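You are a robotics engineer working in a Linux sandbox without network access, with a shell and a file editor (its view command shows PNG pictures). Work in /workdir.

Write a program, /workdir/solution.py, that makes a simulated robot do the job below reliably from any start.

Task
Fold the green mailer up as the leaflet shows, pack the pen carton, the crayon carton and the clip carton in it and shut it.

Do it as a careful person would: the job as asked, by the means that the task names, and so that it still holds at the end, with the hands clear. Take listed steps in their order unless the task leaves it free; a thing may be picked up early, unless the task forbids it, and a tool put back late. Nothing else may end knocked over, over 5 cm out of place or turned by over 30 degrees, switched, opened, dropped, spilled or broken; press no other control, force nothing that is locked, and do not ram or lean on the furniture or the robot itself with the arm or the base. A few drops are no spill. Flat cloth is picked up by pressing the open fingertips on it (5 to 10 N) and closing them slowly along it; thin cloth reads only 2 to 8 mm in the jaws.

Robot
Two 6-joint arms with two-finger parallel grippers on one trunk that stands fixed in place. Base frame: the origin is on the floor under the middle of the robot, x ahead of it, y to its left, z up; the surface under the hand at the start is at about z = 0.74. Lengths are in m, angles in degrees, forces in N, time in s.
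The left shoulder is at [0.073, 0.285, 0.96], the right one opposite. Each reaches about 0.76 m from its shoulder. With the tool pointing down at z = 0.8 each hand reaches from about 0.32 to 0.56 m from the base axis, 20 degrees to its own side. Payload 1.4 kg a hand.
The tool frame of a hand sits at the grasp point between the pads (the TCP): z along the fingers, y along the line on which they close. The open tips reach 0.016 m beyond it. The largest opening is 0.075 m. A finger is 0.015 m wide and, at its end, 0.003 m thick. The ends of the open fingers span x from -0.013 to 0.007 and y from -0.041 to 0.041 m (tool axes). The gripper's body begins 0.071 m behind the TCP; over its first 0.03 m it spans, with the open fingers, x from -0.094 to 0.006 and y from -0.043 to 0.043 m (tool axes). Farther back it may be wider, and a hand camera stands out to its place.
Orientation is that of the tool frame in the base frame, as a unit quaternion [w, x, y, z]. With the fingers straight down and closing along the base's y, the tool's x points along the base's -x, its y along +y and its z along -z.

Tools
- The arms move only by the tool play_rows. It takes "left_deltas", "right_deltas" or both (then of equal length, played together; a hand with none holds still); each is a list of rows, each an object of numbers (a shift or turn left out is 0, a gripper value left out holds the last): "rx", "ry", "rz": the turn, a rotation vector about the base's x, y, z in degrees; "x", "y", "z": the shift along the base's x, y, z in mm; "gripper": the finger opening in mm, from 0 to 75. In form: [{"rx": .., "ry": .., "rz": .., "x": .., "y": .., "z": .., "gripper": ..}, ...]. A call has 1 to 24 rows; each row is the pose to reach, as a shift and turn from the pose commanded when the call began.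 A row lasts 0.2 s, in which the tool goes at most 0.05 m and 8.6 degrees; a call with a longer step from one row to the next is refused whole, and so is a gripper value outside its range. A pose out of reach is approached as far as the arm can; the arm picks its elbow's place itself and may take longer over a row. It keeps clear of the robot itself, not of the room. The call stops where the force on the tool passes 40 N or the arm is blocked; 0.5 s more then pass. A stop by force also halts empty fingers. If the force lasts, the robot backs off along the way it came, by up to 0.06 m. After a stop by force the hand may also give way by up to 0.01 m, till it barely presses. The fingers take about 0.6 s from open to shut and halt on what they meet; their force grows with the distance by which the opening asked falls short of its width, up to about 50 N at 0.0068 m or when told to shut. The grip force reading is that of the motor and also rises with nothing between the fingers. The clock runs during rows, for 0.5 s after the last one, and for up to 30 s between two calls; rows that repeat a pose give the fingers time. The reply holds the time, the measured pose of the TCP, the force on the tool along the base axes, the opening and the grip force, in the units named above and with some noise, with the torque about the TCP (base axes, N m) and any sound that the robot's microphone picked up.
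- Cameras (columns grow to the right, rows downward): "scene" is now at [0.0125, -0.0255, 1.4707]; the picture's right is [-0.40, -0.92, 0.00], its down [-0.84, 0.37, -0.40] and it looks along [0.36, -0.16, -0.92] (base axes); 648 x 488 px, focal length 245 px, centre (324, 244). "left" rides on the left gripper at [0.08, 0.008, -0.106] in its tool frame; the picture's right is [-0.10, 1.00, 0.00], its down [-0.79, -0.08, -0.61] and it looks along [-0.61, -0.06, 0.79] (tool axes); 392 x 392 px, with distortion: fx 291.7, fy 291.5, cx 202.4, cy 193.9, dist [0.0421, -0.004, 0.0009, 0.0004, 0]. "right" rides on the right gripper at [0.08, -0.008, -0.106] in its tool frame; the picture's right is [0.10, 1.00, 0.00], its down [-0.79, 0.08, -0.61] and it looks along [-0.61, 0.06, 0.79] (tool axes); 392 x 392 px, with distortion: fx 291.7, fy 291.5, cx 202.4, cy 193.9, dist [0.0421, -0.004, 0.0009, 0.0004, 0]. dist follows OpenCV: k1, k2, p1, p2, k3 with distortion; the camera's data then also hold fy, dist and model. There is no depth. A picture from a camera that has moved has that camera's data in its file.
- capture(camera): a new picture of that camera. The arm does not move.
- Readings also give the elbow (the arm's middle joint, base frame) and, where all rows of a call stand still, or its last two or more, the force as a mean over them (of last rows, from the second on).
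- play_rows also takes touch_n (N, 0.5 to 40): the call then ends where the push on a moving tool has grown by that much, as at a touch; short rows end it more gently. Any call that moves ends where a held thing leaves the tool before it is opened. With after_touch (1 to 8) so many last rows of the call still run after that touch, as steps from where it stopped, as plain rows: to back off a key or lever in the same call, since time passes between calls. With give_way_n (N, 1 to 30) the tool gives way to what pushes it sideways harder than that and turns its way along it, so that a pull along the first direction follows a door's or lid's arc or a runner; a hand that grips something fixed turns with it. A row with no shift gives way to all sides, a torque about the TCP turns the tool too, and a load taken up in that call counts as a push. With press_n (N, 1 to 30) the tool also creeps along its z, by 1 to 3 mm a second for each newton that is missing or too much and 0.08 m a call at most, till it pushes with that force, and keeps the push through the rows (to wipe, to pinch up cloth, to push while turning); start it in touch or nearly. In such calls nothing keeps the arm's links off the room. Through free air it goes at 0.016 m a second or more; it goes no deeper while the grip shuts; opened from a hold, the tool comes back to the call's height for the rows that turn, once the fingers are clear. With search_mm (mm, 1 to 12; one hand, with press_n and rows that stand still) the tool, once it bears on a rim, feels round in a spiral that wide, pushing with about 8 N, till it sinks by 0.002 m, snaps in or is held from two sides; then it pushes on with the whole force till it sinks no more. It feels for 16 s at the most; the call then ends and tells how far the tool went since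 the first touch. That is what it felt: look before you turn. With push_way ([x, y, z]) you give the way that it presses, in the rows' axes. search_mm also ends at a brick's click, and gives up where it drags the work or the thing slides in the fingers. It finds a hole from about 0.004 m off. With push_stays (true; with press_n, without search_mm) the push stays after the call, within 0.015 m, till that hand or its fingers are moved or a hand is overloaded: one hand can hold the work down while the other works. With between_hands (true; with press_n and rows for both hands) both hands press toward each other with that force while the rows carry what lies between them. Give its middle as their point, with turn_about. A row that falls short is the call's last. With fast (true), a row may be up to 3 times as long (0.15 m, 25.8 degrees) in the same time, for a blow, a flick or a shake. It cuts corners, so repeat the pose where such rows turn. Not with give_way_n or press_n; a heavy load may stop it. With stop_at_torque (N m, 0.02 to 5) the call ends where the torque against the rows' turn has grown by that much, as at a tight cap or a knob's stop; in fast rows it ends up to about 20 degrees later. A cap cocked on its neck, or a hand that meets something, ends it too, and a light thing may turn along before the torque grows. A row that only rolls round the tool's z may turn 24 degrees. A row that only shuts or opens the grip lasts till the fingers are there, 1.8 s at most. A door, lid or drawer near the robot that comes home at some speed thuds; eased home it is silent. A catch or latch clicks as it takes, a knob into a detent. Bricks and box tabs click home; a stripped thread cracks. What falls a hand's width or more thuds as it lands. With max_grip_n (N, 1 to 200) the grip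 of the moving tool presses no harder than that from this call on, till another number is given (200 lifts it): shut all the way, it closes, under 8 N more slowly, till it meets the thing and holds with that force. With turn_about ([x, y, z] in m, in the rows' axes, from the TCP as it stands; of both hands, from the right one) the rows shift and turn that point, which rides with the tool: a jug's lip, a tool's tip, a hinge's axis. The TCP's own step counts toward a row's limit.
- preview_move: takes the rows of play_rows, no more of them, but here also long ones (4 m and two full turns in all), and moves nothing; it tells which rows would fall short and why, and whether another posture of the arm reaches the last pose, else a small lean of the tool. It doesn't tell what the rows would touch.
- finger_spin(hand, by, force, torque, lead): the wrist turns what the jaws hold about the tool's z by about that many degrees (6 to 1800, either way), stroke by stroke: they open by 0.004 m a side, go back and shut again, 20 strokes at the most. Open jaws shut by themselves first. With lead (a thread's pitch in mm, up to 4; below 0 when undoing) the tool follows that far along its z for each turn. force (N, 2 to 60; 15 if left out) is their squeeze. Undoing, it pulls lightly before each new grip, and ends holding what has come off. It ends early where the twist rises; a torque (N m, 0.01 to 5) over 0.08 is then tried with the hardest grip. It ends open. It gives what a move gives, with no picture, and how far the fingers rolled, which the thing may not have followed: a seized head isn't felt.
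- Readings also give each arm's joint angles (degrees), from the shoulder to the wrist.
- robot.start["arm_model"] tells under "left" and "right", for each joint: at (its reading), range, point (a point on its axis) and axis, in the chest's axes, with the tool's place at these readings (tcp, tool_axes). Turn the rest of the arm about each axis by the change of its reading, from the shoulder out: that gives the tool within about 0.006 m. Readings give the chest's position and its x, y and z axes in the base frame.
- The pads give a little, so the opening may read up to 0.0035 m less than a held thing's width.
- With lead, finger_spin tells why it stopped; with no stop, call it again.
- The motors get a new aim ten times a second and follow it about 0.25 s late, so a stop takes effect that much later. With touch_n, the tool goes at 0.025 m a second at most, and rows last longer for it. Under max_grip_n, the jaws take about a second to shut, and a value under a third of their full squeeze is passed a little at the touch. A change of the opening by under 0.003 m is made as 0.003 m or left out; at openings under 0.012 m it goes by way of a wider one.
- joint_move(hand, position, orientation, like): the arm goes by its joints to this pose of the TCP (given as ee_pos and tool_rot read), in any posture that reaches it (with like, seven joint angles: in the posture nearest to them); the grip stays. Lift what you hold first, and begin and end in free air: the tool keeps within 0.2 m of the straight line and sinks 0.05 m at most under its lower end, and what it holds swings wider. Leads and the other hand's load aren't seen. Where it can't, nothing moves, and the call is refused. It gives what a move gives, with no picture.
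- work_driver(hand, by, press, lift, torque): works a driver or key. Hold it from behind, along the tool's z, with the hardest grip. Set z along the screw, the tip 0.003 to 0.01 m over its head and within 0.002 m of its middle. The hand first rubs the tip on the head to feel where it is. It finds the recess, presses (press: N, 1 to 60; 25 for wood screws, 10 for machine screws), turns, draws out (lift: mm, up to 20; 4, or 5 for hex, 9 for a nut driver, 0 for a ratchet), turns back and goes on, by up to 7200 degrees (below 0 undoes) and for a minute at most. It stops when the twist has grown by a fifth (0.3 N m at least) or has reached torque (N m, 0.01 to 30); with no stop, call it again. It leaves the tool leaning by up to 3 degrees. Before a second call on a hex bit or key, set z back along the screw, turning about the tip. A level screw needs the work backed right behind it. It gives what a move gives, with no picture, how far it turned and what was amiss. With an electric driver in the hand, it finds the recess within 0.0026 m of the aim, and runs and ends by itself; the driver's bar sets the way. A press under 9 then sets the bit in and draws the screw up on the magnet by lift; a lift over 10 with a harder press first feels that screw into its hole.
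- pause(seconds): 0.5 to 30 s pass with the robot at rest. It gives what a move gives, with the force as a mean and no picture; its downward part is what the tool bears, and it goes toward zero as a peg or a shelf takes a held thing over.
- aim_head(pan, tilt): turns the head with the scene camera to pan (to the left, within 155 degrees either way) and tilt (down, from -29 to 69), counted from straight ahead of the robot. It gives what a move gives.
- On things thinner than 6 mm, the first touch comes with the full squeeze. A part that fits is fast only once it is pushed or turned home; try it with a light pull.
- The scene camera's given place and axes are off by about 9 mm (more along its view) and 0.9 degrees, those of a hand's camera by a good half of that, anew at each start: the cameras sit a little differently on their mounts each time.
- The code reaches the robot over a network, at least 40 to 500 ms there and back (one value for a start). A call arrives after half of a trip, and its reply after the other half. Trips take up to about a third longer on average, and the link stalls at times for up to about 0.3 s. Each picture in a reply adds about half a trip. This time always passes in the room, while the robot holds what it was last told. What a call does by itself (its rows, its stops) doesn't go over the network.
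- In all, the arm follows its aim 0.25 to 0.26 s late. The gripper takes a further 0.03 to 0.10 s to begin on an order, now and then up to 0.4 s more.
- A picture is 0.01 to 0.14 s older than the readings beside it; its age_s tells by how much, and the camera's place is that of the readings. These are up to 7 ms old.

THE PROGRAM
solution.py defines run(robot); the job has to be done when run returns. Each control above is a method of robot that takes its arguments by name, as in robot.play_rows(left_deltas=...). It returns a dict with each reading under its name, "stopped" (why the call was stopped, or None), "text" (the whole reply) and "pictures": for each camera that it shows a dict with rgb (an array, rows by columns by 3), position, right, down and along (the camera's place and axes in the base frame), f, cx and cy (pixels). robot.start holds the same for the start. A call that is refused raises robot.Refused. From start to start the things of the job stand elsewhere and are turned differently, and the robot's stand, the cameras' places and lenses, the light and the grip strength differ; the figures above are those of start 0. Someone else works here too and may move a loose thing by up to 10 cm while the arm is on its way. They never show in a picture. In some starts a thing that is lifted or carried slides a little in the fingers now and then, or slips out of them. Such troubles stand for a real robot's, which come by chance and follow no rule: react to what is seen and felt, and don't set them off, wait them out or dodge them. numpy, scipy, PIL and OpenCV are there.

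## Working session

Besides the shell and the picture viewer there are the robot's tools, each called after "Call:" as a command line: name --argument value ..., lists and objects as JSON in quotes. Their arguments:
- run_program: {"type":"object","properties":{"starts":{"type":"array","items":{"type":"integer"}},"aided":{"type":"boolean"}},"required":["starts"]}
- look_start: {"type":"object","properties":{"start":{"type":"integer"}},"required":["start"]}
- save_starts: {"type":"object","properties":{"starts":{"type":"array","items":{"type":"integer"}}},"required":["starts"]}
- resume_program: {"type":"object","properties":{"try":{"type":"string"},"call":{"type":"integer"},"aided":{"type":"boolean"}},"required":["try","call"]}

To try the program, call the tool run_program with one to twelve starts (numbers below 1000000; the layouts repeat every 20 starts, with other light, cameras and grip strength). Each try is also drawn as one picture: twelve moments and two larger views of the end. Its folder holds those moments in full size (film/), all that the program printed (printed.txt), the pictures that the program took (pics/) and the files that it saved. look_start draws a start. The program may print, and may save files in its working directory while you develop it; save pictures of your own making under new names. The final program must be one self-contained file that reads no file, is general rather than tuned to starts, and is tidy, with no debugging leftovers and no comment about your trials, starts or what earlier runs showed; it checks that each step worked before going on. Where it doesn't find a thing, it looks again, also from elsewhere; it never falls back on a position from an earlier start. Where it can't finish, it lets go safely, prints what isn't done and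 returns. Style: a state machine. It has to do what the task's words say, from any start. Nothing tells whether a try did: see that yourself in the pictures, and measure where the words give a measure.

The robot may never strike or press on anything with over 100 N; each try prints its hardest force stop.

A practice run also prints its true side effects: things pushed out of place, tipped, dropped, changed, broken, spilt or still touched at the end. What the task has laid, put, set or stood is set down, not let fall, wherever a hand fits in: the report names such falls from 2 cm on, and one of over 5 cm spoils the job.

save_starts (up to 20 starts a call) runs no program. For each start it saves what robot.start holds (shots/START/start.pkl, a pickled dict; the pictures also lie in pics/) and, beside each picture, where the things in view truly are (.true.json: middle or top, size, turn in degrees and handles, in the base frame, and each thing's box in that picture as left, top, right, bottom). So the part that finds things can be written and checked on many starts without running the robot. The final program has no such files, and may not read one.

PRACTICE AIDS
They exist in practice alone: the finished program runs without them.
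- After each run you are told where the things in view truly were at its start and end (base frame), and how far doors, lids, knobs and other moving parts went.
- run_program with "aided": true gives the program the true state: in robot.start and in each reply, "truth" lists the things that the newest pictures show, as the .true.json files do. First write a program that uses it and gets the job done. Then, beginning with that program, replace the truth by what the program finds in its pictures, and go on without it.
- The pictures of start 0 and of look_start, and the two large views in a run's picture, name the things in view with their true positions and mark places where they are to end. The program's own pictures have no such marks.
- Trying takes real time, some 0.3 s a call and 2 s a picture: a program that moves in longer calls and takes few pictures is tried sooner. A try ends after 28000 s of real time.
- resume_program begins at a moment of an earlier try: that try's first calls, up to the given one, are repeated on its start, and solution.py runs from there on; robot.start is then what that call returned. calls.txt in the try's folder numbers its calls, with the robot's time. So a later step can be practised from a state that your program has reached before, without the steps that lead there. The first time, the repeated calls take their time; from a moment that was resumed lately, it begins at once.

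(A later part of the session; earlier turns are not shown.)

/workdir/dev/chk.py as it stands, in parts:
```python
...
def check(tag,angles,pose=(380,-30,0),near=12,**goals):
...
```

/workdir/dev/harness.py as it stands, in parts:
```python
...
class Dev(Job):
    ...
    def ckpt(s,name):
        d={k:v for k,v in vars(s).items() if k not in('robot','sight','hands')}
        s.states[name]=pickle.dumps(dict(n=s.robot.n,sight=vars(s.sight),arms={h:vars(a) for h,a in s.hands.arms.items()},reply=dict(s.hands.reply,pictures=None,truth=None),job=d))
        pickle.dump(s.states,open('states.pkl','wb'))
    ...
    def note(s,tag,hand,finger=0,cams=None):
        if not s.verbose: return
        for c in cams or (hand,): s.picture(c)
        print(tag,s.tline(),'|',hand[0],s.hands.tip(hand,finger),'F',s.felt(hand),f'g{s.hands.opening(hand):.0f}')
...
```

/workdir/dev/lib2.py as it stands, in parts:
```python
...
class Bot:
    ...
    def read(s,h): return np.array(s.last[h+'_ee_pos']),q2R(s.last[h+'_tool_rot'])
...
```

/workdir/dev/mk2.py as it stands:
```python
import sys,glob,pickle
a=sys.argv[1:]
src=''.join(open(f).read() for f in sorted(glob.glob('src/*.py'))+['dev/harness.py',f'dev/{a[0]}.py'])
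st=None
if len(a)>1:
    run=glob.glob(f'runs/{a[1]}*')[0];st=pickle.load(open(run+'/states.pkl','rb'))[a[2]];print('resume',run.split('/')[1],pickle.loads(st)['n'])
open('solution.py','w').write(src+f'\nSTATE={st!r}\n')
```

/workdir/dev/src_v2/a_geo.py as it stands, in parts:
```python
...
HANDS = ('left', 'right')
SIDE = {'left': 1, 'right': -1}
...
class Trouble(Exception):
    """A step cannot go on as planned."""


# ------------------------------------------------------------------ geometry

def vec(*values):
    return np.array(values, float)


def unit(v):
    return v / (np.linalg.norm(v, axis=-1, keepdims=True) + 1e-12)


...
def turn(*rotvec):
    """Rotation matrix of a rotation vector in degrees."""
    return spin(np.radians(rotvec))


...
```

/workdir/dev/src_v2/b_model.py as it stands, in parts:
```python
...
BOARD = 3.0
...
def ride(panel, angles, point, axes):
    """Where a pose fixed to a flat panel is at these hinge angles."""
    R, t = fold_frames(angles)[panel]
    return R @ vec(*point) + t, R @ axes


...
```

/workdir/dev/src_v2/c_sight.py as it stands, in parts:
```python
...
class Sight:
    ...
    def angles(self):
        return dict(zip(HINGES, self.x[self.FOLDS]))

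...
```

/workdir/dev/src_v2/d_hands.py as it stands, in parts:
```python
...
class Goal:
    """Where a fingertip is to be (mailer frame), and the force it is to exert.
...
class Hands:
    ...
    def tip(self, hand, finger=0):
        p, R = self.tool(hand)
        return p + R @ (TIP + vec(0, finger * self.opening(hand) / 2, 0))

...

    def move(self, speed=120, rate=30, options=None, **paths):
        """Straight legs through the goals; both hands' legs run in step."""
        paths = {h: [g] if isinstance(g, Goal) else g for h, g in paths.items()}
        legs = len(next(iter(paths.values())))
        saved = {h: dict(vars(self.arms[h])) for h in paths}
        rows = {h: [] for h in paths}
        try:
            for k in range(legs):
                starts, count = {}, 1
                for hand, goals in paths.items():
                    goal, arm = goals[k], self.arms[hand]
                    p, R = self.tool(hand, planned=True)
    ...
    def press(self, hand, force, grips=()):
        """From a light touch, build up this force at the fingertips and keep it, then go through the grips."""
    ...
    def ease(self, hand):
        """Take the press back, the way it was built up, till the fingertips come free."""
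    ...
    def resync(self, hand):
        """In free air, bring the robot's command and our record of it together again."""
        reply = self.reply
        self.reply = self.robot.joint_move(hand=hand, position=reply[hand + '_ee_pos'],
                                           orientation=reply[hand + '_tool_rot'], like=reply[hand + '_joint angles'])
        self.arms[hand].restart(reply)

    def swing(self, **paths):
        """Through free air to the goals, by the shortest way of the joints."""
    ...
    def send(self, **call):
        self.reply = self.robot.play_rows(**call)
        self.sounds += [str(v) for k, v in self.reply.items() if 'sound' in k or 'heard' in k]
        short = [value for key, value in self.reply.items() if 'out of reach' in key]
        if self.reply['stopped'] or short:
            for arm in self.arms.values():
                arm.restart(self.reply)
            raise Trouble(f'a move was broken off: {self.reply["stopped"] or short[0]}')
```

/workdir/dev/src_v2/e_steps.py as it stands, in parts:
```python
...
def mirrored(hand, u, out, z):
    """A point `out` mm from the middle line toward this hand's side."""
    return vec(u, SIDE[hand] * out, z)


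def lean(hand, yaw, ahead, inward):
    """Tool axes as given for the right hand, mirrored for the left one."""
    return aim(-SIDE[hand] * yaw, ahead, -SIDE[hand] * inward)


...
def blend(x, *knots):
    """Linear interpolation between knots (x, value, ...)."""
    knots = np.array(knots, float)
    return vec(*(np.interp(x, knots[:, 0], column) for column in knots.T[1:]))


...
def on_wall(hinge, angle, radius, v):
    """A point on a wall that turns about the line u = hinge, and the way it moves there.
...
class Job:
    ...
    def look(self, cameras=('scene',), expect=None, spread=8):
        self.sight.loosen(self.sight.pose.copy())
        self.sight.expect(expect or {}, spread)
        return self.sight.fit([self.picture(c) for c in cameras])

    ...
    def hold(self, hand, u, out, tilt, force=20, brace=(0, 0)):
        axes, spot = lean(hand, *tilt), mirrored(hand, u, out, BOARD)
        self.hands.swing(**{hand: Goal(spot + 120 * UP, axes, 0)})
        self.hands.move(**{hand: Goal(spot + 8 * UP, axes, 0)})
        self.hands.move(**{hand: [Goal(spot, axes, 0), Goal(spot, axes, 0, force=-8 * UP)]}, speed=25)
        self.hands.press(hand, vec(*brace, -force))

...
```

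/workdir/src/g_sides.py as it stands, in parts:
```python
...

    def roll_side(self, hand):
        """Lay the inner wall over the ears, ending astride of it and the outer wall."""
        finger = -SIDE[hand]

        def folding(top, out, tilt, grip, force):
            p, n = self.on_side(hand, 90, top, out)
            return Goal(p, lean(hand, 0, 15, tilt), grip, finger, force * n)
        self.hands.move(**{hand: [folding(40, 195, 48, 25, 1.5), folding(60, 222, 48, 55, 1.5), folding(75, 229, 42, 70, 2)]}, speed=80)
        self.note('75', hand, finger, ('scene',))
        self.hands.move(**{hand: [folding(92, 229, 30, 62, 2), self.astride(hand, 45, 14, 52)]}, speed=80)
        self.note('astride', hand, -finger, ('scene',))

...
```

```bash
cd /workdir; sed -n 963,990p runs/040*/solution.py; echo ------; sed -n '/^def job/,$p' runs/045*/solution.py | cut -c1-260 | grep -v STATE; echo -----; cat dev/src_v2/g_sides.py | head -60
```

```text
    def bend_front(self):
        self.hold('left', 18, 20, (72, 0, 25), 24, (-2, 0))
        self.look()
        start = self.sight.angles['front wall']
        depth = min(73 * np.sin(np.radians(start)) - 4, 16)

        def push(angle, extra=None, back=0, up=0):
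            p, n = on_wall(-56.5, 180 - angle, 73, -68)
            n, out = -n, unit(p - vec(-56.5, -68, BOARD / 2))
            axes = lean('right', 90, *blend(angle, (20, 18, 18), (45, 25, 20), (90, 30, 25)))
            way = axes[:, 2] if axes[:, 2] @ n < 0 else -out
            normal, inward = blend(angle, (start, 0, 2.5), (start + 15, 2.5, 3.5), (50, 3.6, 2.5), (70, 4, 0),
                                   (100, 4.5, -0.5), (135, 7, -1.2), (150, 9, -1.5))
            force = 0 * n if extra is None else (normal + extra) * n - inward * out
            return Goal(p - 1.5 * n + depth * way - vec(back, 0, -up), axes, blend(angle, (45, 50), (90, 34))[0], 1, force)
        self.hands.swing(right=push(start, back=10, up=50))
        self.hands.move(right=push(start, back=10), speed=60)
        self.hands.move(right=[push(start), push(start, 0)], speed=50)
        self.note('engaged', 'right', 1)
        self.hands.move(right=[push(a, 0) for a in np.linspace(start, 90, 9)[1:]])
        self.note('up', 'right', 1, ('scene', 'right'))
        self.sweep('right', push, 90, 145, step=14)
        self.hands.move(right=[push(120, -4), push(95, -4), push(70), push(65, back=25)])
        self.hands.move(right=push(65, back=25, up=70))
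        self.unhold('left')
        self.park()
        self.look(('scene', 'left', 'right'), {'front wall': 72})
import pickle
------
def job(j):
    H=j.hands;push=front_push
    j.hold('left', 18, 25, (72, 0, 25), 22, (-2, 0));j.look()
    H.swing(right=push(70,back=20,up=50));H.move(right=[push(70,back=15),push(70)],speed=60)
    H.move(right=[push(a,0) for a in (85,100)],speed=80);j.note('100','right',1,('scene',))
    H.move(right=[push(a,0) for a in (115,130)]+[push(140,force=(3,0,-10))],speed=80);j.note('140','right',1,('scene',));j.ckpt('140')
    j.unhold('left');H.swing(left=Goal(mirrored('left', -40, 260, 170), lean('left', 70, 0, 30), 75))
    H.move(right=[push(142,force=(2,0,-11),tilt=(8,8))]);j.note('vert','right',1,('scene',));j.ckpt('vert')
    for a,f in ((150,14),(158,17),(165,20),(170,23)):
        H.move(right=[push(a,force=(1.5,0,-f),tilt=(8,8))]*2,speed=40);j.note(f'press{f}','right',1,('scene',));print(H.reply['right_ft_force'])
    H.move(right=[push(140,force=(0,0,-5),tilt=(8,8)),push(115,tilt=(15,8)),push(85,tilt=(25,8),back=10),push(70,back=30),push(70,back=30,up=70)],speed=80)
    j.look(('scene','right'),{'front wall':88,'right front ear':-15,'left front ear':-15});j.ckpt('over')

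-----

    # -- ears and side walls

    @staticmethod
    def on_ear(hand, wall, angle, extra=None, radius=34, clear=3):
        """From the side, one finger against an ear's outer face and the other beyond its wall."""
        ear, ahead = f'{hand} {wall} ear', 1 if wall == 'back' else -1
        p, R = ride(ear, {f'{wall} wall': 86, ear: angle}, mirrored(hand, ahead * 94, 100 + radius, -clear), np.eye(3))
        force = 0 if extra is None else extra + 1 + angle / 80
        p[2] = 40
        return Goal(p, lean(hand, -82, 0, 53), 55, SIDE[hand] * ahead, force * R[:, 2])

    def fold_ear(self, hand, wall):
        """Push an ear round the corner and pinch it flat onto its wall."""
        def push(angle, extra):
            return self.on_ear(hand, wall, angle, extra)

        def astride(out, grip, inward):
            return Goal(mirrored(hand, ahead * 58, out, 39), outside.axes, grip, -outside.finger,
                        mirrored(hand, 0, -inward, 0))
        ahead, start = 1 if wall == 'back' else -1, self.sight.angles[f'{hand} {wall} ear']
        outside = self.on_ear(hand, wall, start, radius=75, clear=30)
        outside.tip[2] += 25
        self.hands.swing(**{hand: outside})
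        self.hands.move(**{hand: [self.on_ear(hand, wall, start, clear=26)]}, speed=80)
        self.note('behind', hand, outside.finger, ('scene',))
        self.hands.move(**{hand: [push(a, 0) for a in np.linspace(start, 90, 6)[1:]]}, speed=80)
        self.note('in', hand, outside.finger, ('scene',))
        self.sweep(hand, push, 90, 126, step=36)
        self.hands.move(**{hand: [astride(80, 25, 2.5), astride(80, 5, 1), astride(80, 5, 0)]}, speed=30)
        self.note('pinched', hand, -outside.finger, ('scene', hand))
        self.hands.move(**{hand: [astride(84, 30, 0), astride(92, 45, 0), astride(135, 45, 0)]}, speed=50)

    def nudge_wall(self, hand, wall):
        """Folding an ear drags its wall outward; push the wall back up."""
        ahead = 1 if wall == 'back' else -1

        def push(angle, out, force=0.0):
            p, n = on_wall(56.5, angle, 42, SIDE[hand] * out)
            mirror = vec(ahead, 1, 1)
            return Goal((p - 7 * n) * mirror, lean(hand, -78, 2 - 5 * ahead, 40), 0, 0, force * n * mirror)
        start = self.sight.angles[f'{wall} wall'] - 20
        outside = push(start, 150)
        outside.tip[2] += 25
        self.hands.swing(**{hand: outside})
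        self.hands.move(**{hand: [push(start, 80), push(70, 80, 1), push(86, 80, 3)]}, speed=80)
        self.note('nudged', hand, 0, ('scene',))
        self.hands.move(**{hand: [push(60, 80), push(45, 80), outside]}, speed=80)

    @staticmethod
    def on_side(hand, outer, top, out):
        """A point on the outer face of an inner wall, and the direction into that face."""
        angles = {f'{hand} outer wall': outer, f'{hand} wall top': top * 0.4, f'{hand} inner wall': top * 0.6}
        p, R = ride(f'{hand} inner wall', angles, mirrored(hand, -8, out, 0), np.eye(3))
        return p, R[:, 2]

    def free_side(self, hand):
        inward, axes = mirrored(hand, 0, -1, 0), lean(hand, 0, 8, 10)
        self.hands.swing(**{hand: Goal(mirrored(hand, 0, 262, 80), axes, 60, SIDE[hand])})
        self.look(('scene', hand))
```

```bash
cd /workdir
cat dev/base.py; cat > dev/k13.py <<'E'
exec(open('dev/chk.py').read())
A={'front wall':155,'back wall':70,'lid':-12,'right front ear':-50,'left front ear':-50}
for lt in ((24,20,(72,0,25)),(26,25,(80,0,22))):
  L=Goal(mirrored('left',lt[0],lt[1],3),lean('left',*lt[2]),0,0,(-2,0,-18))
  for t in ((90,10,10),(90,15,15),(90,25,22)):
    for v in (-68,):
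        check(f'{lt}{t}{v}',A,(385,-35,0),8,left=L,right=Goal((5,v,33),lean('right',*t),20,1,(2,0,-22)))
print()
for h in HANDS:
  for wall,ah in (('front',-1),('back',1)):
    for yaw,z,tilt in ((-90,55,57),(-82,52,55),(-90,45,50)):
        A={'front wall':88,'back wall':90,'lid':-12,f'{h} {wall} ear':178}
        check(f'{h} {wall} {yaw} {z} {tilt}',A,(385,-35,0),18,**{h:Goal(mirrored(h,ah*55,82,z),lean(h,yaw,0,tilt),5)})
E
python dev/k13.py
```

```text
import glob,pickle
exec(''.join(open(f).read() for f in sorted(glob.glob('/workdir/src/*.py'))))
np.set_printoptions(precision=1,suppress=True,linewidth=170)
def ik(hand,tip,R,pose=(350,-30),q=None):
    q,m=inverse(hand,vec(*pose,740)+tip-R@TIP,R,np.radians([20,35,85,60,90,0]) if q is None else q)
    P=forward(hand,q)[2]
    return q,f'q={np.degrees(q).round()} miss={m:.0f} J4at={P[3].round()} J5at={P[4].round()}'
def frame(z,x):
    z=unit(vec(*z));x=vec(*x);x=unit(x-z*(x@z));return np.c_[x,np.cross(z,x),z]
(24, 20, (72, 0, 25))(90, 10, 10)-68: [l f-1>fw:0] [r tip+1>fw:0] gap -8/-18 (J5m-corner)
(24, 20, (72, 0, 25))(90, 15, 15)-68: [l f-1>fw:0] [r tip+1>fw:0] gap -5/-5 (corner-f2)
(24, 20, (72, 0, 25))(90, 25, 22)-68: [l f-1>fw:0] [r tip+1>fw:0] gap 9/9 (corner-f2)
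(26, 25, (80, 0, 22))(90, 10, 10)-68: [l f-1>fw:3] [r tip+1>fw:0] gap -8/-26 (J5m-corner)
(26, 25, (80, 0, 22))(90, 15, 15)-68: [l f-1>fw:3] [r tip+1>fw:0] gap 1/-11 (J5m-corner)
(26, 25, (80, 0, 22))(90, 25, 22)-68: [l f-1>fw:3] [r tip+1>fw:0] gap 8/8 (corner-f2)

left front -90 55 57: [l J6lim1 bodyz24 f+1>fw:0 f+1>lfe:0 f-1>fw:5 f-1>lfe:4 tip+1>fw:0 tip+1>lfe:0 tip-1>fw:4 tip-1>lfe:4]
left front -82 52 55: [l J6lim10 bodyz21 f+1>fw:0 f+1>lfe:0 f-1>fw:4 f-1>lfe:3 tip+1>fw:0 tip+1>lfe:0 tip-1>fw:3 tip-1>lfe:3]
left front -90 45 50: [l J6lim2 bodyz29 f+1>fw:0 f+1>lfe:0 f-1>fw:4 f-1>lfe:4 tip+1>fw:0 tip+1>lfe:0 tip-1>fw:4 tip-1>lfe:3]
left back -90 55 57: [l J6lim8 bodyz24 body>llw:7 cam>llw:15 f+1>bw:3 f+1>lbe:2 f+1>lid:5 f+1>llw:4 f-1>bw:0 f-1>lbe:0 f-1>lid:4 f-1>llw:0 tip+1>bw:3 tip+1>lbe:2 tip+1>lid:8 tip+1>llw:11 tip-1>bw:0 tip-1>lbe:0 tip-1>lid:7 tip-1>llw:10]
left back -82 52 55: [l bodyz21 body>llw:5 cam>llw:15 f+1>bw:2 f+1>lbe:1 f+1>lid:7 f+1>llw:6 f-1>bw:0 f-1>lbe:0 f-1>lid:5 f-1>llw:1 tip+1>bw:1 tip+1>lbe:0 tip+1>lid:11 tip+1>llw:14 tip-1>bw:0 tip-1>lbe:0 tip-1>lid:10 tip-1>llw:13]
left back -90 45 50: [l J6lim9 bodyz29 body>llw:3 cam>llw:7 f+1>bw:3 f+1>lbe:2 f+1>lid:10 f+1>llw:6 f-1>bw:0 f-1>lbe:0 f-1>lid:9 f-1>llw:1 tip+1>bw:3 tip+1>lbe:2 tip+1>lid:17 tip-1>bw:0 tip-1>lbe:0 tip-1>lid:16]
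right front -90 55 57: [r bodyz24 f+1>fw:5 f+1>rfe:4 f-1>fw:0 f-1>rfe:0 tip+1>fw:4 tip+1>rfe:4 tip-1>fw:0 tip-1>rfe:0]
right front -82 52 55: [r bodyz21 f+1>fw:4 f+1>rfe:3 f-1>fw:0 f-1>rfe:0 tip+1>fw:3 tip+1>rfe:3 tip-1>fw:0 tip-1>rfe:0]
right front -90 45 50: [r bodyz29 f+1>fw:4 f+1>rfe:4 f-1>fw:0 f-1>rfe:0 tip+1>fw:4 tip+1>rfe:3 tip-1>fw:0 tip-1>rfe:0]
right back -90 55 57: [r bodyz24 body>rlw:7 cam>rlw:15 f+1>bw:0 f+1>lid:4 f+1>rbe:0 f+1>rlw:0 f-1>bw:2 f-1>lid:5 f-1>rbe:2 f-1>rlw:4 tip+1>bw:0 tip+1>lid:7 tip+1>rbe:0 tip+1>rlw:10 tip-1>bw:2 tip-1>lid:8 tip-1>rbe:2 tip-1>rlw:11]
right back -82 52 55: [r bodyz21 body>rlw:5 cam>rlw:15 f+1>bw:0 f+1>lid:5 f+1>rbe:0 f+1>rlw:1 f-1>bw:2 f-1>lid:7 f-1>rbe:1 f-1>rlw:6 tip+1>bw:0 tip+1>lid:10 tip+1>rbe:0 tip+1>rlw:13 tip-1>bw:1 tip-1>lid:11 tip-1>rbe:0 tip-1>rlw:14]
right back -90 45 50: [r bodyz29 body>rlw:3 cam>rlw:7 f+1>bw:0 f+1>lid:9 f+1>rbe:0 f+1>rlw:1 f-1>bw:3 f-1>lid:10 f-1>rbe:2 f-1>rlw:6 tip+1>bw:0 tip+1>lid:16 tip+1>rbe:0 tip-1>bw:3 tip-1>lid:17 tip-1>rbe:2]
```

```bash
cd /workdir; cat > dev/k13.py <<'E'
exec(open('dev/chk.py').read())
for lt in ((28,0,(80,1,36)),(28,10,(80,1,32)),(28,20,(80,1,30))):
  L=Goal(mirrored('left',lt[0],lt[1],3),lean('left',*lt[2]),0,0,(-2,0,-18))
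  for t,v in (((90,20,26),-66),((90,15,20),-72),((90,25,26),-60)):
    for a,F in ((110,(5,0,-2)),(155,(2,0,-22))):
        A={'front wall':a,'back wall':70,'lid':-12,'right front ear':-50*(a>140),'left front ear':-50*(a>140)}
        p,n=on_wall(-56.5,180-a,64,v)
        check(f'{lt}{t}{v} {a}',A,(385,-35,0),8,left=L,right=Goal(p+1.5*n,lean('right',*t),30,1,F))
E
python dev/k13.py; python dev/show.py 051 : 300 >/dev/null; cat runs/051*/printed.txt | cut -c1-200| tail -14
```

```text
(28, 0, (80, 1, 36))(90, 20, 26)-66 110: [l] [r tip+1>fw:0] gap 34/26 (corner-f1)
(28, 0, (80, 1, 36))(90, 20, 26)-66 155: [l cam>lfe:8 f-1>fw:2] [r tip+1>fw:0] gap 17/17 (corner-f2)
(28, 0, (80, 1, 36))(90, 15, 20)-72 110: [l] [r f+1>fw:8 tip+1>fw:0] gap 27/25 (corner-f1)
(28, 0, (80, 1, 36))(90, 15, 20)-72 155: [l cam>lfe:8 f-1>fw:2] [r tip+1>fw:0] gap 16/16 (corner-f2)
(28, 0, (80, 1, 36))(90, 25, 26)-60 110: [l] [r tip+1>fw:0] gap 31/22 (corner-f1)
(28, 0, (80, 1, 36))(90, 25, 26)-60 155: [l cam>lfe:8 f-1>fw:2] [r tip+1>fw:0] gap 11/11 (corner-f2)
(28, 10, (80, 1, 32))(90, 20, 26)-66 110: [l] [r tip+1>fw:0] gap 35/28 (corner-f1)
(28, 10, (80, 1, 32))(90, 20, 26)-66 155: [l f-1>fw:3] [r tip+1>fw:0] gap 18/18 (corner-f2)
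(28, 10, (80, 1, 32))(90, 15, 20)-72 110: [l] [r f+1>fw:8 tip+1>fw:0] gap 29/27 (corner-f1)
(28, 10, (80, 1, 32))(90, 15, 20)-72 155: [l f-1>fw:3] [r tip+1>fw:0] gap 16/16 (corner-f2)
(28, 10, (80, 1, 32))(90, 25, 26)-60 110: [l] [r tip+1>fw:0] gap 32/23 (corner-f1)
(28, 10, (80, 1, 32))(90, 25, 26)-60 155: [l f-1>fw:3] [r tip+1>fw:0] gap 12/12 (corner-f2)
(28, 20, (80, 1, 30))(90, 20, 26)-66 110: [l] [r tip+1>fw:0] gap 40/34 (corner-f1)
(28, 20, (80, 1, 30))(90, 20, 26)-66 155: [l f-1>fw:3] [r tip+1>fw:0] gap 23/23 (corner-f2)
(28, 20, (80, 1, 30))(90, 15, 20)-72 110: [l] [r f+1>fw:8 tip+1>fw:0] gap 34/31 (J5m-corner)
(28, 20, (80, 1, 30))(90, 15, 20)-72 155: [l f-1>fw:3] [r tip+1>fw:0] gap 22/20 (corner-corner)
(28, 20, (80, 1, 30))(90, 25, 26)-60 110: [l] [r tip+1>fw:0] gap 37/29 (corner-f1)
(28, 20, (80, 1, 30))(90, 25, 26)-60 155: [l f-1>fw:3] [r tip+1>fw:0] gap 17/17 (corner-f2)
L on bw=70 fw=147 lfe=-24 rfe=-24 rlw=20 @391,-47,4 | l [-8.9 86.  39.5] F [  1.1  -2.2 -10.4] g0
left20 bw=70 fw=158 lfe=-60 rfe=-62 @391,-47,4 | l [-4.8 89.  26.9] F [-7.   7.3 -8.5] g0
[-0.9, -0.2, 17.7] [-0.5, 0.3, 1.5]
right20 bw=70 fw=158 lfe=-59 rfe=-64 @391,-47,4 | r [  2.8 -63.4  21.8] F [-6.5 -1.1  9.4] g38
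[-0.6, -1.7, 19.0] [-1.6, -0.1, 18.5]
left30 bw=70 fw=157 lfe=-51 rfe=-62 @391,-47,4 | l [-10.   92.6  18.2] F [ 24.4 -43.6 -92.9] g0
[-7.7, 4.9, 34.7] [-0.4, 0.3, 21.8]
  !! 202 {'stopped in row 13 (left hand)': 'the force on the tool passed its limit at 40 N (the readings are from after the stop); the commanded pose is now the measured one'}
TROUBLE a move was broken off: stopped in row 13 (left hand): the force on the tool passed its limit at 40 N (the readings are from after the stop); the commanded pose is now the measured one
```

```bash
cd /workdir; python - <<'E'
s=open('src/f_walls.py').read()
i=s.index("    @staticmethod\n    def on_front")
open('dev/old_front.py','w').write(s[i:])
s=s[:i]+'''    def flatten_front(self):
        """Push the front wall up by its edge and over onto the floor, so that it stays upright."""
        self.hold('left', 33, 18, (80, 1, 30), 18, (-2, 0))
        self.look()
        start = self.sight.angles['front wall']
        depth = min(73 * np.sin(np.radians(start)) - 4, 16)

        def push(angle, extra=None, back=0, up=0):
            p, n = on_wall(-56.5, 180 - angle, 73, -66)
            n, out = -n, unit(p - vec(-56.5, -66, BOARD / 2))
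            axes = lean('right', 90, *blend(angle, (20, 18, 18), (45, 25, 22), (100, 28, 25), (140, 18, 22)))
            way = axes[:, 2] if axes[:, 2] @ n < 0 else -out
            normal, inward, deep = blend(angle, (start, 0, 2.5, depth), (start + 15, 2.5, 3.5, depth),
                                         (50, 3.6, 2.5, depth), (70, 4, 0, 16), (100, 4.5, -0.5, 16),
                                         (135, 7, -1.2, 11), (150, 10, -1.5, 10))
            force = 0 * n if extra is None else (normal + extra) * n - inward * out
            return Goal(p - 1.5 * n + deep * way - vec(back, 0, -up), axes, blend(angle, (45, 50), (90, 34))[0], 1, force)
        self.hands.swing(right=push(start, back=10, up=50))
        self.hands.move(right=push(start, back=10), speed=60)
        self.hands.move(right=[push(start), push(start, 0)], speed=50)
        self.note('engaged', 'right', 1)
        self.hands.move(right=[push(a, 0) for a in np.linspace(start, 90, 9)[1:]])
        self.note('up', 'right', 1, ('scene',))
        self.hands.move(right=[push(a, 0) for a in (105, 120, 135, 146)], speed=80)
        self.note('over', 'right', 1, ('scene',))
        self.ckpt('over')
        self.hands.press('right', vec(6, 0, -19))
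        self.note('flat', 'right', 1, ('scene',))
        self.hands.ease('right')
        self.note('eased', 'right', 1, ('scene',))
        self.hands.move(right=[push(120, -4), push(100, -4), push(88)], speed=80)
        self.hands.move(right=push(75, back=10), speed=25)
        self.hands.move(right=push(75, back=15, up=70))
        self.hands.resync('right')
'''
open('src/f_walls.py','w').write(s)
E
cat > dev/w5.py <<'E'
def job(j):
    j.flatten_front();j.look(('scene','right'),{'front wall':84,'right front ear':-25,'left front ear':-25});j.ckpt('flat')
E
python dev/mk2.py w5 040 dragged
```

```text
resume 040_start8 133
```

Call:
resume_program --try "040_start8" --call 133 --aided true

```text
start 8: the program ran to its end; ended at 231 s after 27 calls; force stops 0; side effects: pen mailer is still touched; picture: runs/070_start8/film.png
truly, at the start (base frame, m): green mailer middle [0.373, -0.047, 0.741], turned -86.0 degrees; pen carton middle [0.566, 0.187, 0.748], turned -64.0 degrees; green mailer inside top [0.377, -0.047, 0.743], turned -86.0 degrees; crayon carton middle [0.404, 0.281, 0.748], turned -97.0 degrees; clip carton middle [0.422, -0.38, 0.749], turned -116.0 degrees; green mailer right front ear middle [0.291, -0.179, 0.741], turned to -0.0 degrees (shut 90.0, open 0.0); green mailer front wall middle [0.28, -0.054, 0.741], turned to 0.0 degrees (shut 90.0, open 0.0); green mailer right outer wall middle [0.383, -0.187, 0.741], turned to -0.0 degrees (shut 90.0, open 0.0); green mailer right wall top middle [0.386, -0.226, 0.741], turned to 0.0 degrees (shut 90.0, open 0.0); green mailer right inner wall middle [0.389, -0.265, 0.741], turned to 0.0 degrees (shut 90.0, open 0.0); green mailer right back ear middle [0.473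, -0.165, 0.741], turned to 0.0 degrees (shut 90.0, open 0.0); green mailer back wall middle [0.466, -0.04, 0.741], turned to -0.0 degrees (shut 90.0, open 0.0); green mailer left front ear middle [0.272, 0.071, 0.741], turned to -0.0 degrees (shut 90.0, open 0.0); green mailer left outer wall middle [0.363, 0.093, 0.741], turned to -0.0 degrees (shut 90.0, open 0.0); green mailer right lid wing middle [0.565, -0.152, 0.741], turned to 0.0 degrees (shut 90.0, open 0.0); green mailer left back ear middle [0.455, 0.085, 0.741], turned to 0.0 degrees (shut 90.0, open 0.0)
truly, at the end (base frame, m): green mailer middle [0.404, -0.053, 0.741], turned -80.0 degrees; pen carton middle [0.566, 0.187, 0.748], turned -64.0 degrees; green mailer inside top [0.408, -0.052, 0.743], turned -80.0 degrees; crayon carton middle [0.404, 0.281, 0.748], turned -97.0 degrees; green mailer back wall middle [0.472, -0.041, 0.776], turned to 69.4 degrees (shut 90.0, open 0.0); green mailer left back ear middle [0.451, 0.083, 0.774], turned to -1.0 degrees (shut 90.0, open 0.0); green mailer front wall middle [0.343, -0.063, 0.777], turned to 81.8 degrees (shut 90.0, open 0.0); green mailer left outer wall middle [0.38, 0.085, 0.742], turned to 0.0 degrees (shut 90.0, open 0.0); green mailer lid middle [0.515, -0.033, 0.855], turned to -13.4 degrees (shut 90.0, open 0.0); green mailer left front ear middle [0.318, 0.059, 0.776], turned to -7.9 degrees (shut 90.0, open 0.0); green mailer left lid wing middle [0.494, 0.084, 0.855], turned to 0.2 degrees (shut 90.0, open 0.0); green mailer left wall top middle [0.373, 0.125, 0.742], turned to -0.0 degrees (shut 90.0, open 0.0); green mailer left inner wall middle [0.366, 0.163, 0.742], turned to -0.0 degrees (shut 90.0, open 0.0); green mailer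 right lid wing middle [0.528, -0.15, 0.86], turned to 20.0 degrees (shut 90.0, open 0.0); green mailer tuck flap middle [0.564, -0.025, 0.928], turned to -1.3 degrees (shut 90.0, open 0.0)
truly, parts that move: green mailer right front ear turns from 90 (shut) to 0 (open) degrees: -0 at the start, -22.9 to -0 on the way, -7.9 at the end; green mailer front wall turns from 90 (shut) to 0 (open) degrees: 0 at the start, 0 to 145.2 on the way, 81.8 at the end; green mailer right outer wall turns from 90 (shut) to 0 (open) degrees: -0 at the start, -0 to 1.6 on the way, 0 at the end; green mailer right wall top turns from 90 (shut) to 0 (open) degrees: 0 at the start, 0 to 0 on the way, 0 at the end; green mailer right inner wall turns from 90 (shut) to 0 (open) degrees: 0 at the start, 0 to 0 on the way, 0 at the end; green mailer right back ear turns from 90 (shut) to 0 (open) degrees: 0 at the start, -11.5 to 1.4 on the way, -1 at the end; green mailer back wall turns from 90 (shut) to 0 (open) degrees: -0 at the start, -0.3 to 140.7 on the way, 69.4 at the end; green mailer left front ear turns from 90 (shut) to 0 (open) degrees: -0 at the start, -22.9 to 0.1 on the way, -7.9 at the end
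  look bw=70 fw=21 lid=-14 @385,-45,1 | est [377.6 -33.    2.5] 0.81 tf~-2 rlw~21
engaged bw=70 fw=25 lid=-14 @385,-45,1 | r [-116.4  -61.6   12.5] F [ 2.1  0.3 -1. ] g50
up bw=68 fw=64 lid=-14 @397,-51,7 tilt3 | r [-58.1 -73.6  56.3] F [ 5.7  1.9 -2.6] g34
over bw=69 fw=134 lid=-13 rlw=20 @404,-52,10 | r [  8.5 -69.8  39.5] F [ 4.1  0.4 -4.7] g34
flat bw=69 fw=145 lfe=-23 lid=-13 rfe=-23 rlw=20 @404,-53,10 | r [ 14.  -70.4  31.6] F [-13.4  -8.6  15.6] g34
eased bw=69 fw=134 lfe=-8 lid=-13 rfe=-8 rlw=20 @404,-53,10 | r [  9.5 -68.7  41.7] F [0. 0. 0.] g34
  look bw=69 fw=82 lfe=-8 lid=-13 rfe=-8 rlw=20 @404,-53,10 | est [396.8 -40.   11.8] 0.81
```

```bash
cd /workdir; python - <<'E'
s=open('src/f_walls.py').read()
s=s.replace("self.hold('left', 33, 18, (80, 1, 30), 18, (-2, 0))","self.hold('left', 22, 4, (80, 1, 34), 19, (-2, 0))")
s=s.replace("(135, 7, -1.2, 11), (150, 10, -1.5, 10))","(135, 7, -1.2, 16), (150, 10, -1.5, 16))")
s=s.replace("""np.linspace(start, 90, 9)[1:]])
        self.note('up', 'right', 1, ('scene',))
        self.hands.move(right=[push(a, 0) for a in (105, 120, 135, 146)], speed=80)
""","""np.linspace(start, 80, 8)[1:]])
        self.note('up', 'right', 1, ('scene',))
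        self.look(expect={'front wall': 72})
        self.hands.move(right=[push(a, 0) for a in (95, 110, 125)], speed=80)
        self.look(expect={'front wall': 118})
        self.hands.move(right=[push(a, 0) for a in (135, 146)], speed=80)
""")
open('src/f_walls.py','w').write(s)
E
python dev/mk2.py w5 040 dragged
```

```text
resume 040_start8 133
```

Call:
resume_program --try "040_start8" --call 133 --aided true

```text
start 8: the program ran to its end; ended at 233 s after 30 calls; force stops 0; side effects: pen mailer is still touched; picture: runs/071_start8/film.png
truly, at the start (base frame, m): green mailer middle [0.373, -0.047, 0.741], turned -86.0 degrees; pen carton middle [0.566, 0.187, 0.748], turned -64.0 degrees; green mailer inside top [0.377, -0.047, 0.743], turned -86.0 degrees; crayon carton middle [0.404, 0.281, 0.748], turned -97.0 degrees; clip carton middle [0.422, -0.38, 0.749], turned -116.0 degrees; green mailer right front ear middle [0.291, -0.179, 0.741], turned to -0.0 degrees (shut 90.0, open 0.0); green mailer front wall middle [0.28, -0.054, 0.741], turned to 0.0 degrees (shut 90.0, open 0.0); green mailer right outer wall middle [0.383, -0.187, 0.741], turned to -0.0 degrees (shut 90.0, open 0.0); green mailer right wall top middle [0.386, -0.226, 0.741], turned to 0.0 degrees (shut 90.0, open 0.0); green mailer right inner wall middle [0.389, -0.265, 0.741], turned to 0.0 degrees (shut 90.0, open 0.0); green mailer right back ear middle [0.473, -0.165, 0.741], turned to 0.0 degrees (shut 90.0, open 0.0); green mailer back wall middle [0.466, -0.04, 0.741], turned to -0.0 degrees (shut 90.0, open 0.0); green mailer left front ear middle [0.272, 0.071, 0.741], turned to -0.0 degrees (shut 90.0, open 0.0); green mailer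 left outer wall middle [0.363, 0.093, 0.741], turned to -0.0 degrees (shut 90.0, open 0.0); green mailer right lid wing middle [0.565, -0.152, 0.741], turned to 0.0 degrees (shut 90.0, open 0.0); green mailer left back ear middle [0.455, 0.085, 0.741], turned to 0.0 degrees (shut 90.0, open 0.0)
truly, at the end (base frame, m): green mailer middle [0.398, -0.051, 0.741], turned -83.0 degrees; pen carton middle [0.566, 0.187, 0.748], turned -64.0 degrees; green mailer inside top [0.402, -0.051, 0.743], turned -83.0 degrees; crayon carton middle [0.404, 0.281, 0.748], turned -97.0 degrees; clip carton middle [0.422, -0.38, 0.749], turned -116.0 degrees; green mailer back wall middle [0.467, -0.043, 0.776], turned to 69.7 degrees (shut 90.0, open 0.0); green mailer front wall middle [0.335, -0.059, 0.777], turned to 79.7 degrees (shut 90.0, open 0.0); green mailer left back ear middle [0.452, 0.081, 0.774], turned to -1.0 degrees (shut 90.0, open 0.0); green mailer left outer wall middle [0.381, 0.088, 0.742], turned to 0.5 degrees (shut 90.0, open 0.0); green mailer lid middle [0.509, -0.038, 0.856], turned to -13.4 degrees (shut 90.0, open 0.0); green mailer right front ear middle [0.336, -0.181, 0.774], turned to -33.5 degrees (shut 90.0, open 0.0); green mailer left front ear middle [0.308, 0.06, 0.774], turned to -33.5 degrees (shut 90.0, open 0.0); green mailer right back ear middle [0.481, -0.168, 0.774], turned to -1.0 degrees (shut 90.0, open 0.0); green mailer left wall top middle [0.377, 0.127, 0.742], turned to -0.1 degrees (shut 90.0, open 0.0); green mailer right outer wall middle [0.414, -0.19, 0.742], turned to 0.0 degrees (shut 90.0, open 0.0); green mailer left lid wing middle [0.495, 0.08, 0.855], turned to 0.2 degrees (shut 90.0, open 0.0)
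truly, parts that move: green mailer right front ear turns from 90 (shut) to 0 (open) degrees: -0 at the start, -69.5 to -0 on the way, -33.5 at the end; green mailer front wall turns from 90 (shut) to 0 (open) degrees: 0 at the start, 0 to 158.8 on the way, 79.7 at the end; green mailer right outer wall turns from 90 (shut) to 0 (open) degrees: -0 at the start, -0 to 0.3 on the way, 0 at the end; green mailer right wall top turns from 90 (shut) to 0 (open) degrees: 0 at the start, 0 to 0 on the way, 0 at the end; green mailer right inner wall turns from 90 (shut) to 0 (open) degrees: 0 at the start, 0 to 0 on the way, 0 at the end; green mailer right back ear turns from 90 (shut) to 0 (open) degrees: 0 at the start, -1 to 0 on the way, -1 at the end; green mailer back wall turns from 90 (shut) to 0 (open) degrees: -0 at the start, -0 to 69.8 on the way, 69.7 at the end; green mailer left front ear turns from 90 (shut) to 0 (open) degrees: -0 at the start, -69.5 to 0.1 on the way, -33.5 at the end
  look bw=70 fw=21 lid=-14 @385,-45,1 | est [377.5 -33.4   2.6] 0.82 tf~-3 rlw~21
engaged bw=70 fw=24 lid=-14 @385,-45,1 | r [-116.6  -62.4   12.3] F [ 2.1  0.4 -1. ] g50
up bw=70 fw=67 lid=-13 @394,-50,5 | r [-66.4 -71.3  57.6] F [ 5.2  1.5 -1.9] g38
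  look bw=70 fw=67 lid=-13 @394,-50,5 | est [387.  -37.5   6.7] 0.69 tf~-3 rlw~21
  look bw=70 fw=125 lid=-13 rlw=20 @397,-51,6 | est [390.6 -38.4   8.5] 0.86 tf~-2 llw~3
over bw=70 fw=143 lfe=-15 lid=-13 rfe=-15 rlw=20 @397,-51,7 | r [ -8.7 -62.6  40. ] F [  8.1   0.2 -10.2] g35
flat bw=70 fw=159 lfe=-70 lid=-13 rfe=-70 rlw=20 @397,-51,7 | r [ -0.8 -63.2  25.3] F [-7.1 -6.6  9.5] g35
eased bw=70 fw=149 lfe=-44 lid=-13 rfe=-44 rlw=20 @398,-51,7 | r [  0.8 -63.7  38.6] F [0. 0. 0.] g35
  look bw=70 fw=80 lfe=-34 lid=-13 rfe=-34 @398,-51,7 | est [391.1 -38.6   8.8] 0.84 rlw~21
```

```bash
cd /workdir; cp src/g_sides.py dev/old_sides.py; python - <<'E'
s=open('src/g_sides.py').read()
i=s.index("    def on_ear");k=s.index("    def free_side");m=s.index("    def roll_side")
s=s[:i]+'''    @staticmethod
    def on_corner(hand, wall, angle, grip, force=(0, 0, 0), out=81):
        """The fingers, from the side, astride of an end wall that stands at this angle."""
        ahead = AHEAD[wall]
        p = on_wall(56.5, angle, 50, SIDE[hand] * out)[0] * (ahead, 1, 1)
        return Goal(p, turn(0, ahead * (90 - angle), 0) @ lean(hand, -84, 0, 55), grip, 0, force)

    def fold_ear(self, hand, wall):
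        """Push an ear round the corner and pinch it flat onto its wall."""
        ahead, ear = AHEAD[wall], f'{hand} {wall} ear'
        stand, start = self.sight.angles[f'{wall} wall'], self.sight.angles[ear]
        axes, finger = self.on_corner(hand, wall, 90, 0).axes, SIDE[hand] * ahead

        def push(angle, force=0.0, radius=33, clear=3):
            p, R = ride(ear, {f'{wall} wall': (stand + 88) / 2 if force else stand, ear: angle},
                        mirrored(hand, ahead * 105, 100 + radius, -clear), np.eye(3))
            p[2] = 49
            return Goal(p, axes, blend(angle, (20, 10), (75, 62))[0], finger, force * R[:, 2])
        outside = push(start, radius=60, clear=26)
        outside.tip[2] += 35
        self.hands.swing(**{hand: outside})
        self.hands.move(**{hand: push(start, clear=24)}, speed=80)
        self.note('behind', hand, finger, ('scene',))
        self.hands.move(**{hand: [push(a, 1.5 + max(a, 0) / 90) for a in np.linspace(start, 90, 7)[1:]]}, speed=80)
        self.note('in', hand, finger, ('scene',))
        self.hands.move(**{hand: [push(a, 3) for a in (110, 130, 145)]}, speed=60)
        self.note('round', hand, finger, ('scene',))
        self.hands.move(**{hand: [self.on_corner(hand, wall, 88, 24, mirrored(hand, 0, -2, 0), 76),
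                                  self.on_corner(hand, wall, 90, 4, out=78)]}, speed=30, insist=True)
        self.hands.move(**{hand: [self.on_corner(hand, wall, 91, 0, out=78)] * 2}, insist=True)
        self.note('pinched', hand, 0, ('scene', hand))

    def leave_corner(self, hand, wall):
        """Let the wall settle gently against the outer finger, and draw the hand out."""
        finger, axes = -SIDE[hand] * AHEAD[wall], self.on_corner(hand, wall, 90, 0).axes

        def outer(u, out, grip, z=51):
            return Goal(mirrored(hand, AHEAD[wall] * u, out, z), axes, grip, finger)
        self.hands.move(**{hand: [outer(56, 80, 10), outer(56, 84, 22)]}, speed=20)
        self.note('opened', hand, 0, ('scene',))
        self.hands.move(**{hand: [outer(56, 88, 40), outer(58, 92, 52), outer(66, 94, 56)]}, speed=15)
        self.note('wide', hand, 0, ('scene',))
        self.hands.move(**{hand: outer(70, 140, 56, 60)}, speed=60)

'''+s[k:m]+'''    def fold_side(self, hand):
        """Roll the inner wall over the ears and pinch it home."""
        def folding(total, radius, tilt, grip, force, drag=0.0):
            top = np.clip(total - 35, 5, 95)
            angles = {f'{hand} outer wall': 90, f'{hand} wall top': top, f'{hand} inner wall': total - top}
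            p, R = ride(f'{hand} inner wall', angles, mirrored(hand, -8, 183 + radius, 0), np.eye(3))
            return Goal(p, lean(hand, 0, 15, tilt), grip, -SIDE[hand], force * R[:, 2] + drag * SIDE[hand] * R[:, 1])
        self.hands.move(**{hand: [folding(30, 15, 48, 25, 1.5), folding(50, 38, 48, 55, 1.5),
                                  folding(75, 40, 42, 62, 2, 0.5)]}, speed=80)
        self.look()
        for step in ((95, 45, 24, 58, 2.2, 1), (115, 52, 8, 57, 2, 1.2), (140, 58, 0, 48, 2, 1.2),
                     (160, 61, 0, 32, 1.5, 1), (172, 62, 0, 18, 1, 1), (180, 62, 0, 0, 0)):
            self.hands.move(**{hand: folding(*step)}, speed=60, insist=True)
            self.note(str(step[0]), hand, -SIDE[hand], ('scene',))
'''
open('src/g_sides.py','w').write(s)

s=open('src/a_geo.py').read()
s=s.replace("UP = np","AHEAD = {'front': -1, 'back': 1}\nUP = np")
s=s.replace('''    """A step cannot go on as planned."""
''','''    """A step cannot go on as planned."""


class Slipped(Trouble):
    """A move ended because what lay between the fingers gave way."""
''')
open('src/a_geo.py','w').write(s)

s=open('src/d_hands.py').read()
s=s.replace('''    def move(self, speed=120, rate=30, options=None, **paths):
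        """Straight legs through the goals; both hands' legs run in step."""
        paths = {h: [g] if isinstance(g, Goal) else g for h, g in paths.items()}
''','''    def move(self, speed=120, rate=30, options=None, insist=False, **paths):
        """Straight legs through the goals; both hands' legs run in step.

        With insist, the move goes on to its last goal when the card gives way between the fingers.
        """
        paths = {h: [g] if isinstance(g, Goal) else g for h, g in paths.items()}
        for _ in range(3 if insist else 0):
            try:
                return self.move(speed, rate, options, **paths)
            except Slipped:
                paths = {h: goals[-1:] for h, goals in paths.items()}
''')
s=s.replace('''            raise Trouble(f'a move was broken off: {self.reply["stopped"] or short[0]}')''','''            why = self.reply['stopped'] or short[0]
            raise (Slipped if 'left the tool' in why else Trouble)(f'a move was broken off: {why}')''')
open('src/d_hands.py','w').write(s)
E
cat > dev/w6.py <<'E'
def job(j):
    j.fold_ear('right','front');j.ckpt('rf');j.leave_corner('right','front');j.look(('scene','right'));j.ckpt('rfout')
    j.fold_ear('right','back');j.ckpt('rb');j.leave_corner('right','back');j.look(('scene','right'));j.ckpt('rbout')
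E
python dev/mk2.py w6 071 flat; grep -h "left the tool" runs/068*/printed.txt | head -3
```

```text
resume 071_start8 163
  !! 183 {'heard': 'click, click', 'stopped in row 4 (right hand)': 'the held thing left the tool; the commanded pose is now the measured one'}
a move was broken off: stopped in row 4 (right hand): the held thing left the tool; the commanded pose is now the measured one
```

Call:
resume_program --try "071_start8" --call 163 --aided true

```text
start 8: the program ran to its end; ended at 256 s after 19 calls; force stops 0; side effects: pen mailer is still touched; pen mailer right front ear is still touched; picture: runs/072_start8/film.png
truly, at the start (base frame, m): green mailer middle [0.373, -0.047, 0.741], turned -86.0 degrees; pen carton middle [0.566, 0.187, 0.748], turned -64.0 degrees; green mailer inside top [0.377, -0.047, 0.743], turned -86.0 degrees; crayon carton middle [0.404, 0.281, 0.748], turned -97.0 degrees; clip carton middle [0.422, -0.38, 0.749], turned -116.0 degrees; green mailer right front ear middle [0.291, -0.179, 0.741], turned to -0.0 degrees (shut 90.0, open 0.0); green mailer front wall middle [0.28, -0.054, 0.741], turned to 0.0 degrees (shut 90.0, open 0.0); green mailer right outer wall middle [0.383, -0.187, 0.741], turned to -0.0 degrees (shut 90.0, open 0.0); green mailer right wall top middle [0.386, -0.226, 0.741], turned to 0.0 degrees (shut 90.0, open 0.0); green mailer right inner wall middle [0.389, -0.265, 0.741], turned to 0.0 degrees (shut 90.0, open 0.0); green mailer right back ear middle [0.473, -0.165, 0.741], turned to 0.0 degrees (shut 90.0, open 0.0); green mailer back wall middle [0.466, -0.04, 0.741], turned to -0.0 degrees (shut 90.0, open 0.0); green mailer left front ear middle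 [0.272, 0.071, 0.741], turned to -0.0 degrees (shut 90.0, open 0.0); green mailer left outer wall middle [0.363, 0.093, 0.741], turned to -0.0 degrees (shut 90.0, open 0.0); green mailer right lid wing middle [0.565, -0.152, 0.741], turned to 0.0 degrees (shut 90.0, open 0.0); green mailer left back ear middle [0.455, 0.085, 0.741], turned to 0.0 degrees (shut 90.0, open 0.0)
truly, at the end (base frame, m): green mailer middle [0.418, -0.05, 0.741], turned -75.0 degrees; pen carton middle [0.566, 0.187, 0.748], turned -64.0 degrees; green mailer inside top [0.422, -0.049, 0.743], turned -75.0 degrees; crayon carton middle [0.404, 0.281, 0.748], turned -97.0 degrees; clip carton middle [0.422, -0.38, 0.749], turned -116.0 degrees; green mailer right front ear middle [0.401, -0.184, 0.776], turned to 7.0 degrees (shut 90.0, open 0.0); green mailer back wall middle [0.486, -0.032, 0.776], turned to 69.1 degrees (shut 90.0, open 0.0); green mailer front wall middle [0.366, -0.064, 0.778], turned to 93.6 degrees (shut 90.0, open 0.0); green mailer right outer wall middle [0.455, -0.185, 0.741], turned to 0.0 degrees (shut 90.0, open 0.0); green mailer left back ear middle [0.453, 0.089, 0.774], turned to -1.0 degrees (shut 90.0, open 0.0); green mailer right wall top middle [0.465, -0.223, 0.742], turned to 1.1 degrees (shut 90.0, open 0.0); green mailer left outer wall middle [0.382, 0.086, 0.742], turned to 0.3 degrees (shut 90.0, open 0.0); green mailer lid middle [0.528, -0.02, 0.855], turned to -13.4 degrees (shut 90.0, open 0.0); green mailer right inner wall middle [0.475, -0.261, 0.742], turned to -0.0 degrees (shut 90.0, open 0.0); green mailer left front ear middle [0.321, 0.05, 0.777], turned to -33.4 degrees (shut 90.0, open 0.0); green mailer right back ear middle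 [0.518, -0.153, 0.774], turned to -1.0 degrees (shut 90.0, open 0.0)
truly, parts that move: green mailer right front ear turns from 90 (shut) to 0 (open) degrees: -0 at the start, -69.5 to 21.4 on the way, 7 at the end; green mailer front wall turns from 90 (shut) to 0 (open) degrees: 0 at the start, 0 to 158.8 on the way, 93.6 at the end; green mailer right outer wall turns from 90 (shut) to 0 (open) degrees: -0 at the start, -2.7 to 0.3 on the way, 0 at the end; green mailer right wall top turns from 90 (shut) to 0 (open) degrees: 0 at the start, 0 to 2.1 on the way, 1.1 at the end; green mailer right inner wall turns from 90 (shut) to 0 (open) degrees: 0 at the start, 0 to 0 on the way, -0 at the end; green mailer right back ear turns from 90 (shut) to 0 (open) degrees: 0 at the start, -1 to 0 on the way, -1 at the end; green mailer back wall turns from 90 (shut) to 0 (open) degrees: -0 at the start, -0 to 69.8 on the way, 69.1 at the end; green mailer left front ear turns from 90 (shut) to 0 (open) degrees: -0 at the start, -69.5 to 0.1 on the way, -33.4 at the end
behind bw=70 fw=81 lfe=-34 lid=-13 rfe=-32 @398,-52,7 | r [-105.4 -113.6   48.8] F [ 0.9  1.4 -0.3] g9
in bw=69 fw=102 lfe=-33 lid=-13 rfe=21 row=-3 rwt=2 @404,-50,9 tilt1 | r [ -36.8 -112.6   50.3] F [ 4.1 12.1 -4.3] g62
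round bw=69 fw=96 lfe=-33 lid=-13 rfe=16 @406,-46,9 | r [-55.1 -70.4  43.8] F [1.1 1.  0. ] g62
pinched bw=69 fw=92 lfe=-33 lid=-13 rfe=13 @406,-46,9 | r [-56.1 -77.6  51.2] F [ 0.9  0.3 -0.6] g0
opened bw=69 fw=98 lfe=-33 lid=-13 rfe=17 @407,-47,9 | r [-55.9 -79.7  50. ] F [ 1.4 -2.5  0.3] g22
wide bw=69 fw=98 lfe=-33 lid=-13 rfe=16 @418,-49,15 | r [-51.3 -89.3  49.8] F [ 2.2 -2.   0.5] g54
  look bw=69 fw=94 lfe=-33 lid=-13 rfe=7 @418,-50,15 | est [411.  -36.4  17. ] 0.92 rlw~21
TROUBLE the right hand cannot reach [ 100. -160.   84.]: [-2. 95.  2. 88. 39. 56.]
```

```bash
cd /workdir; python dev/show.py 072 0:5 360
```

```text
runs/072_start8 5
```

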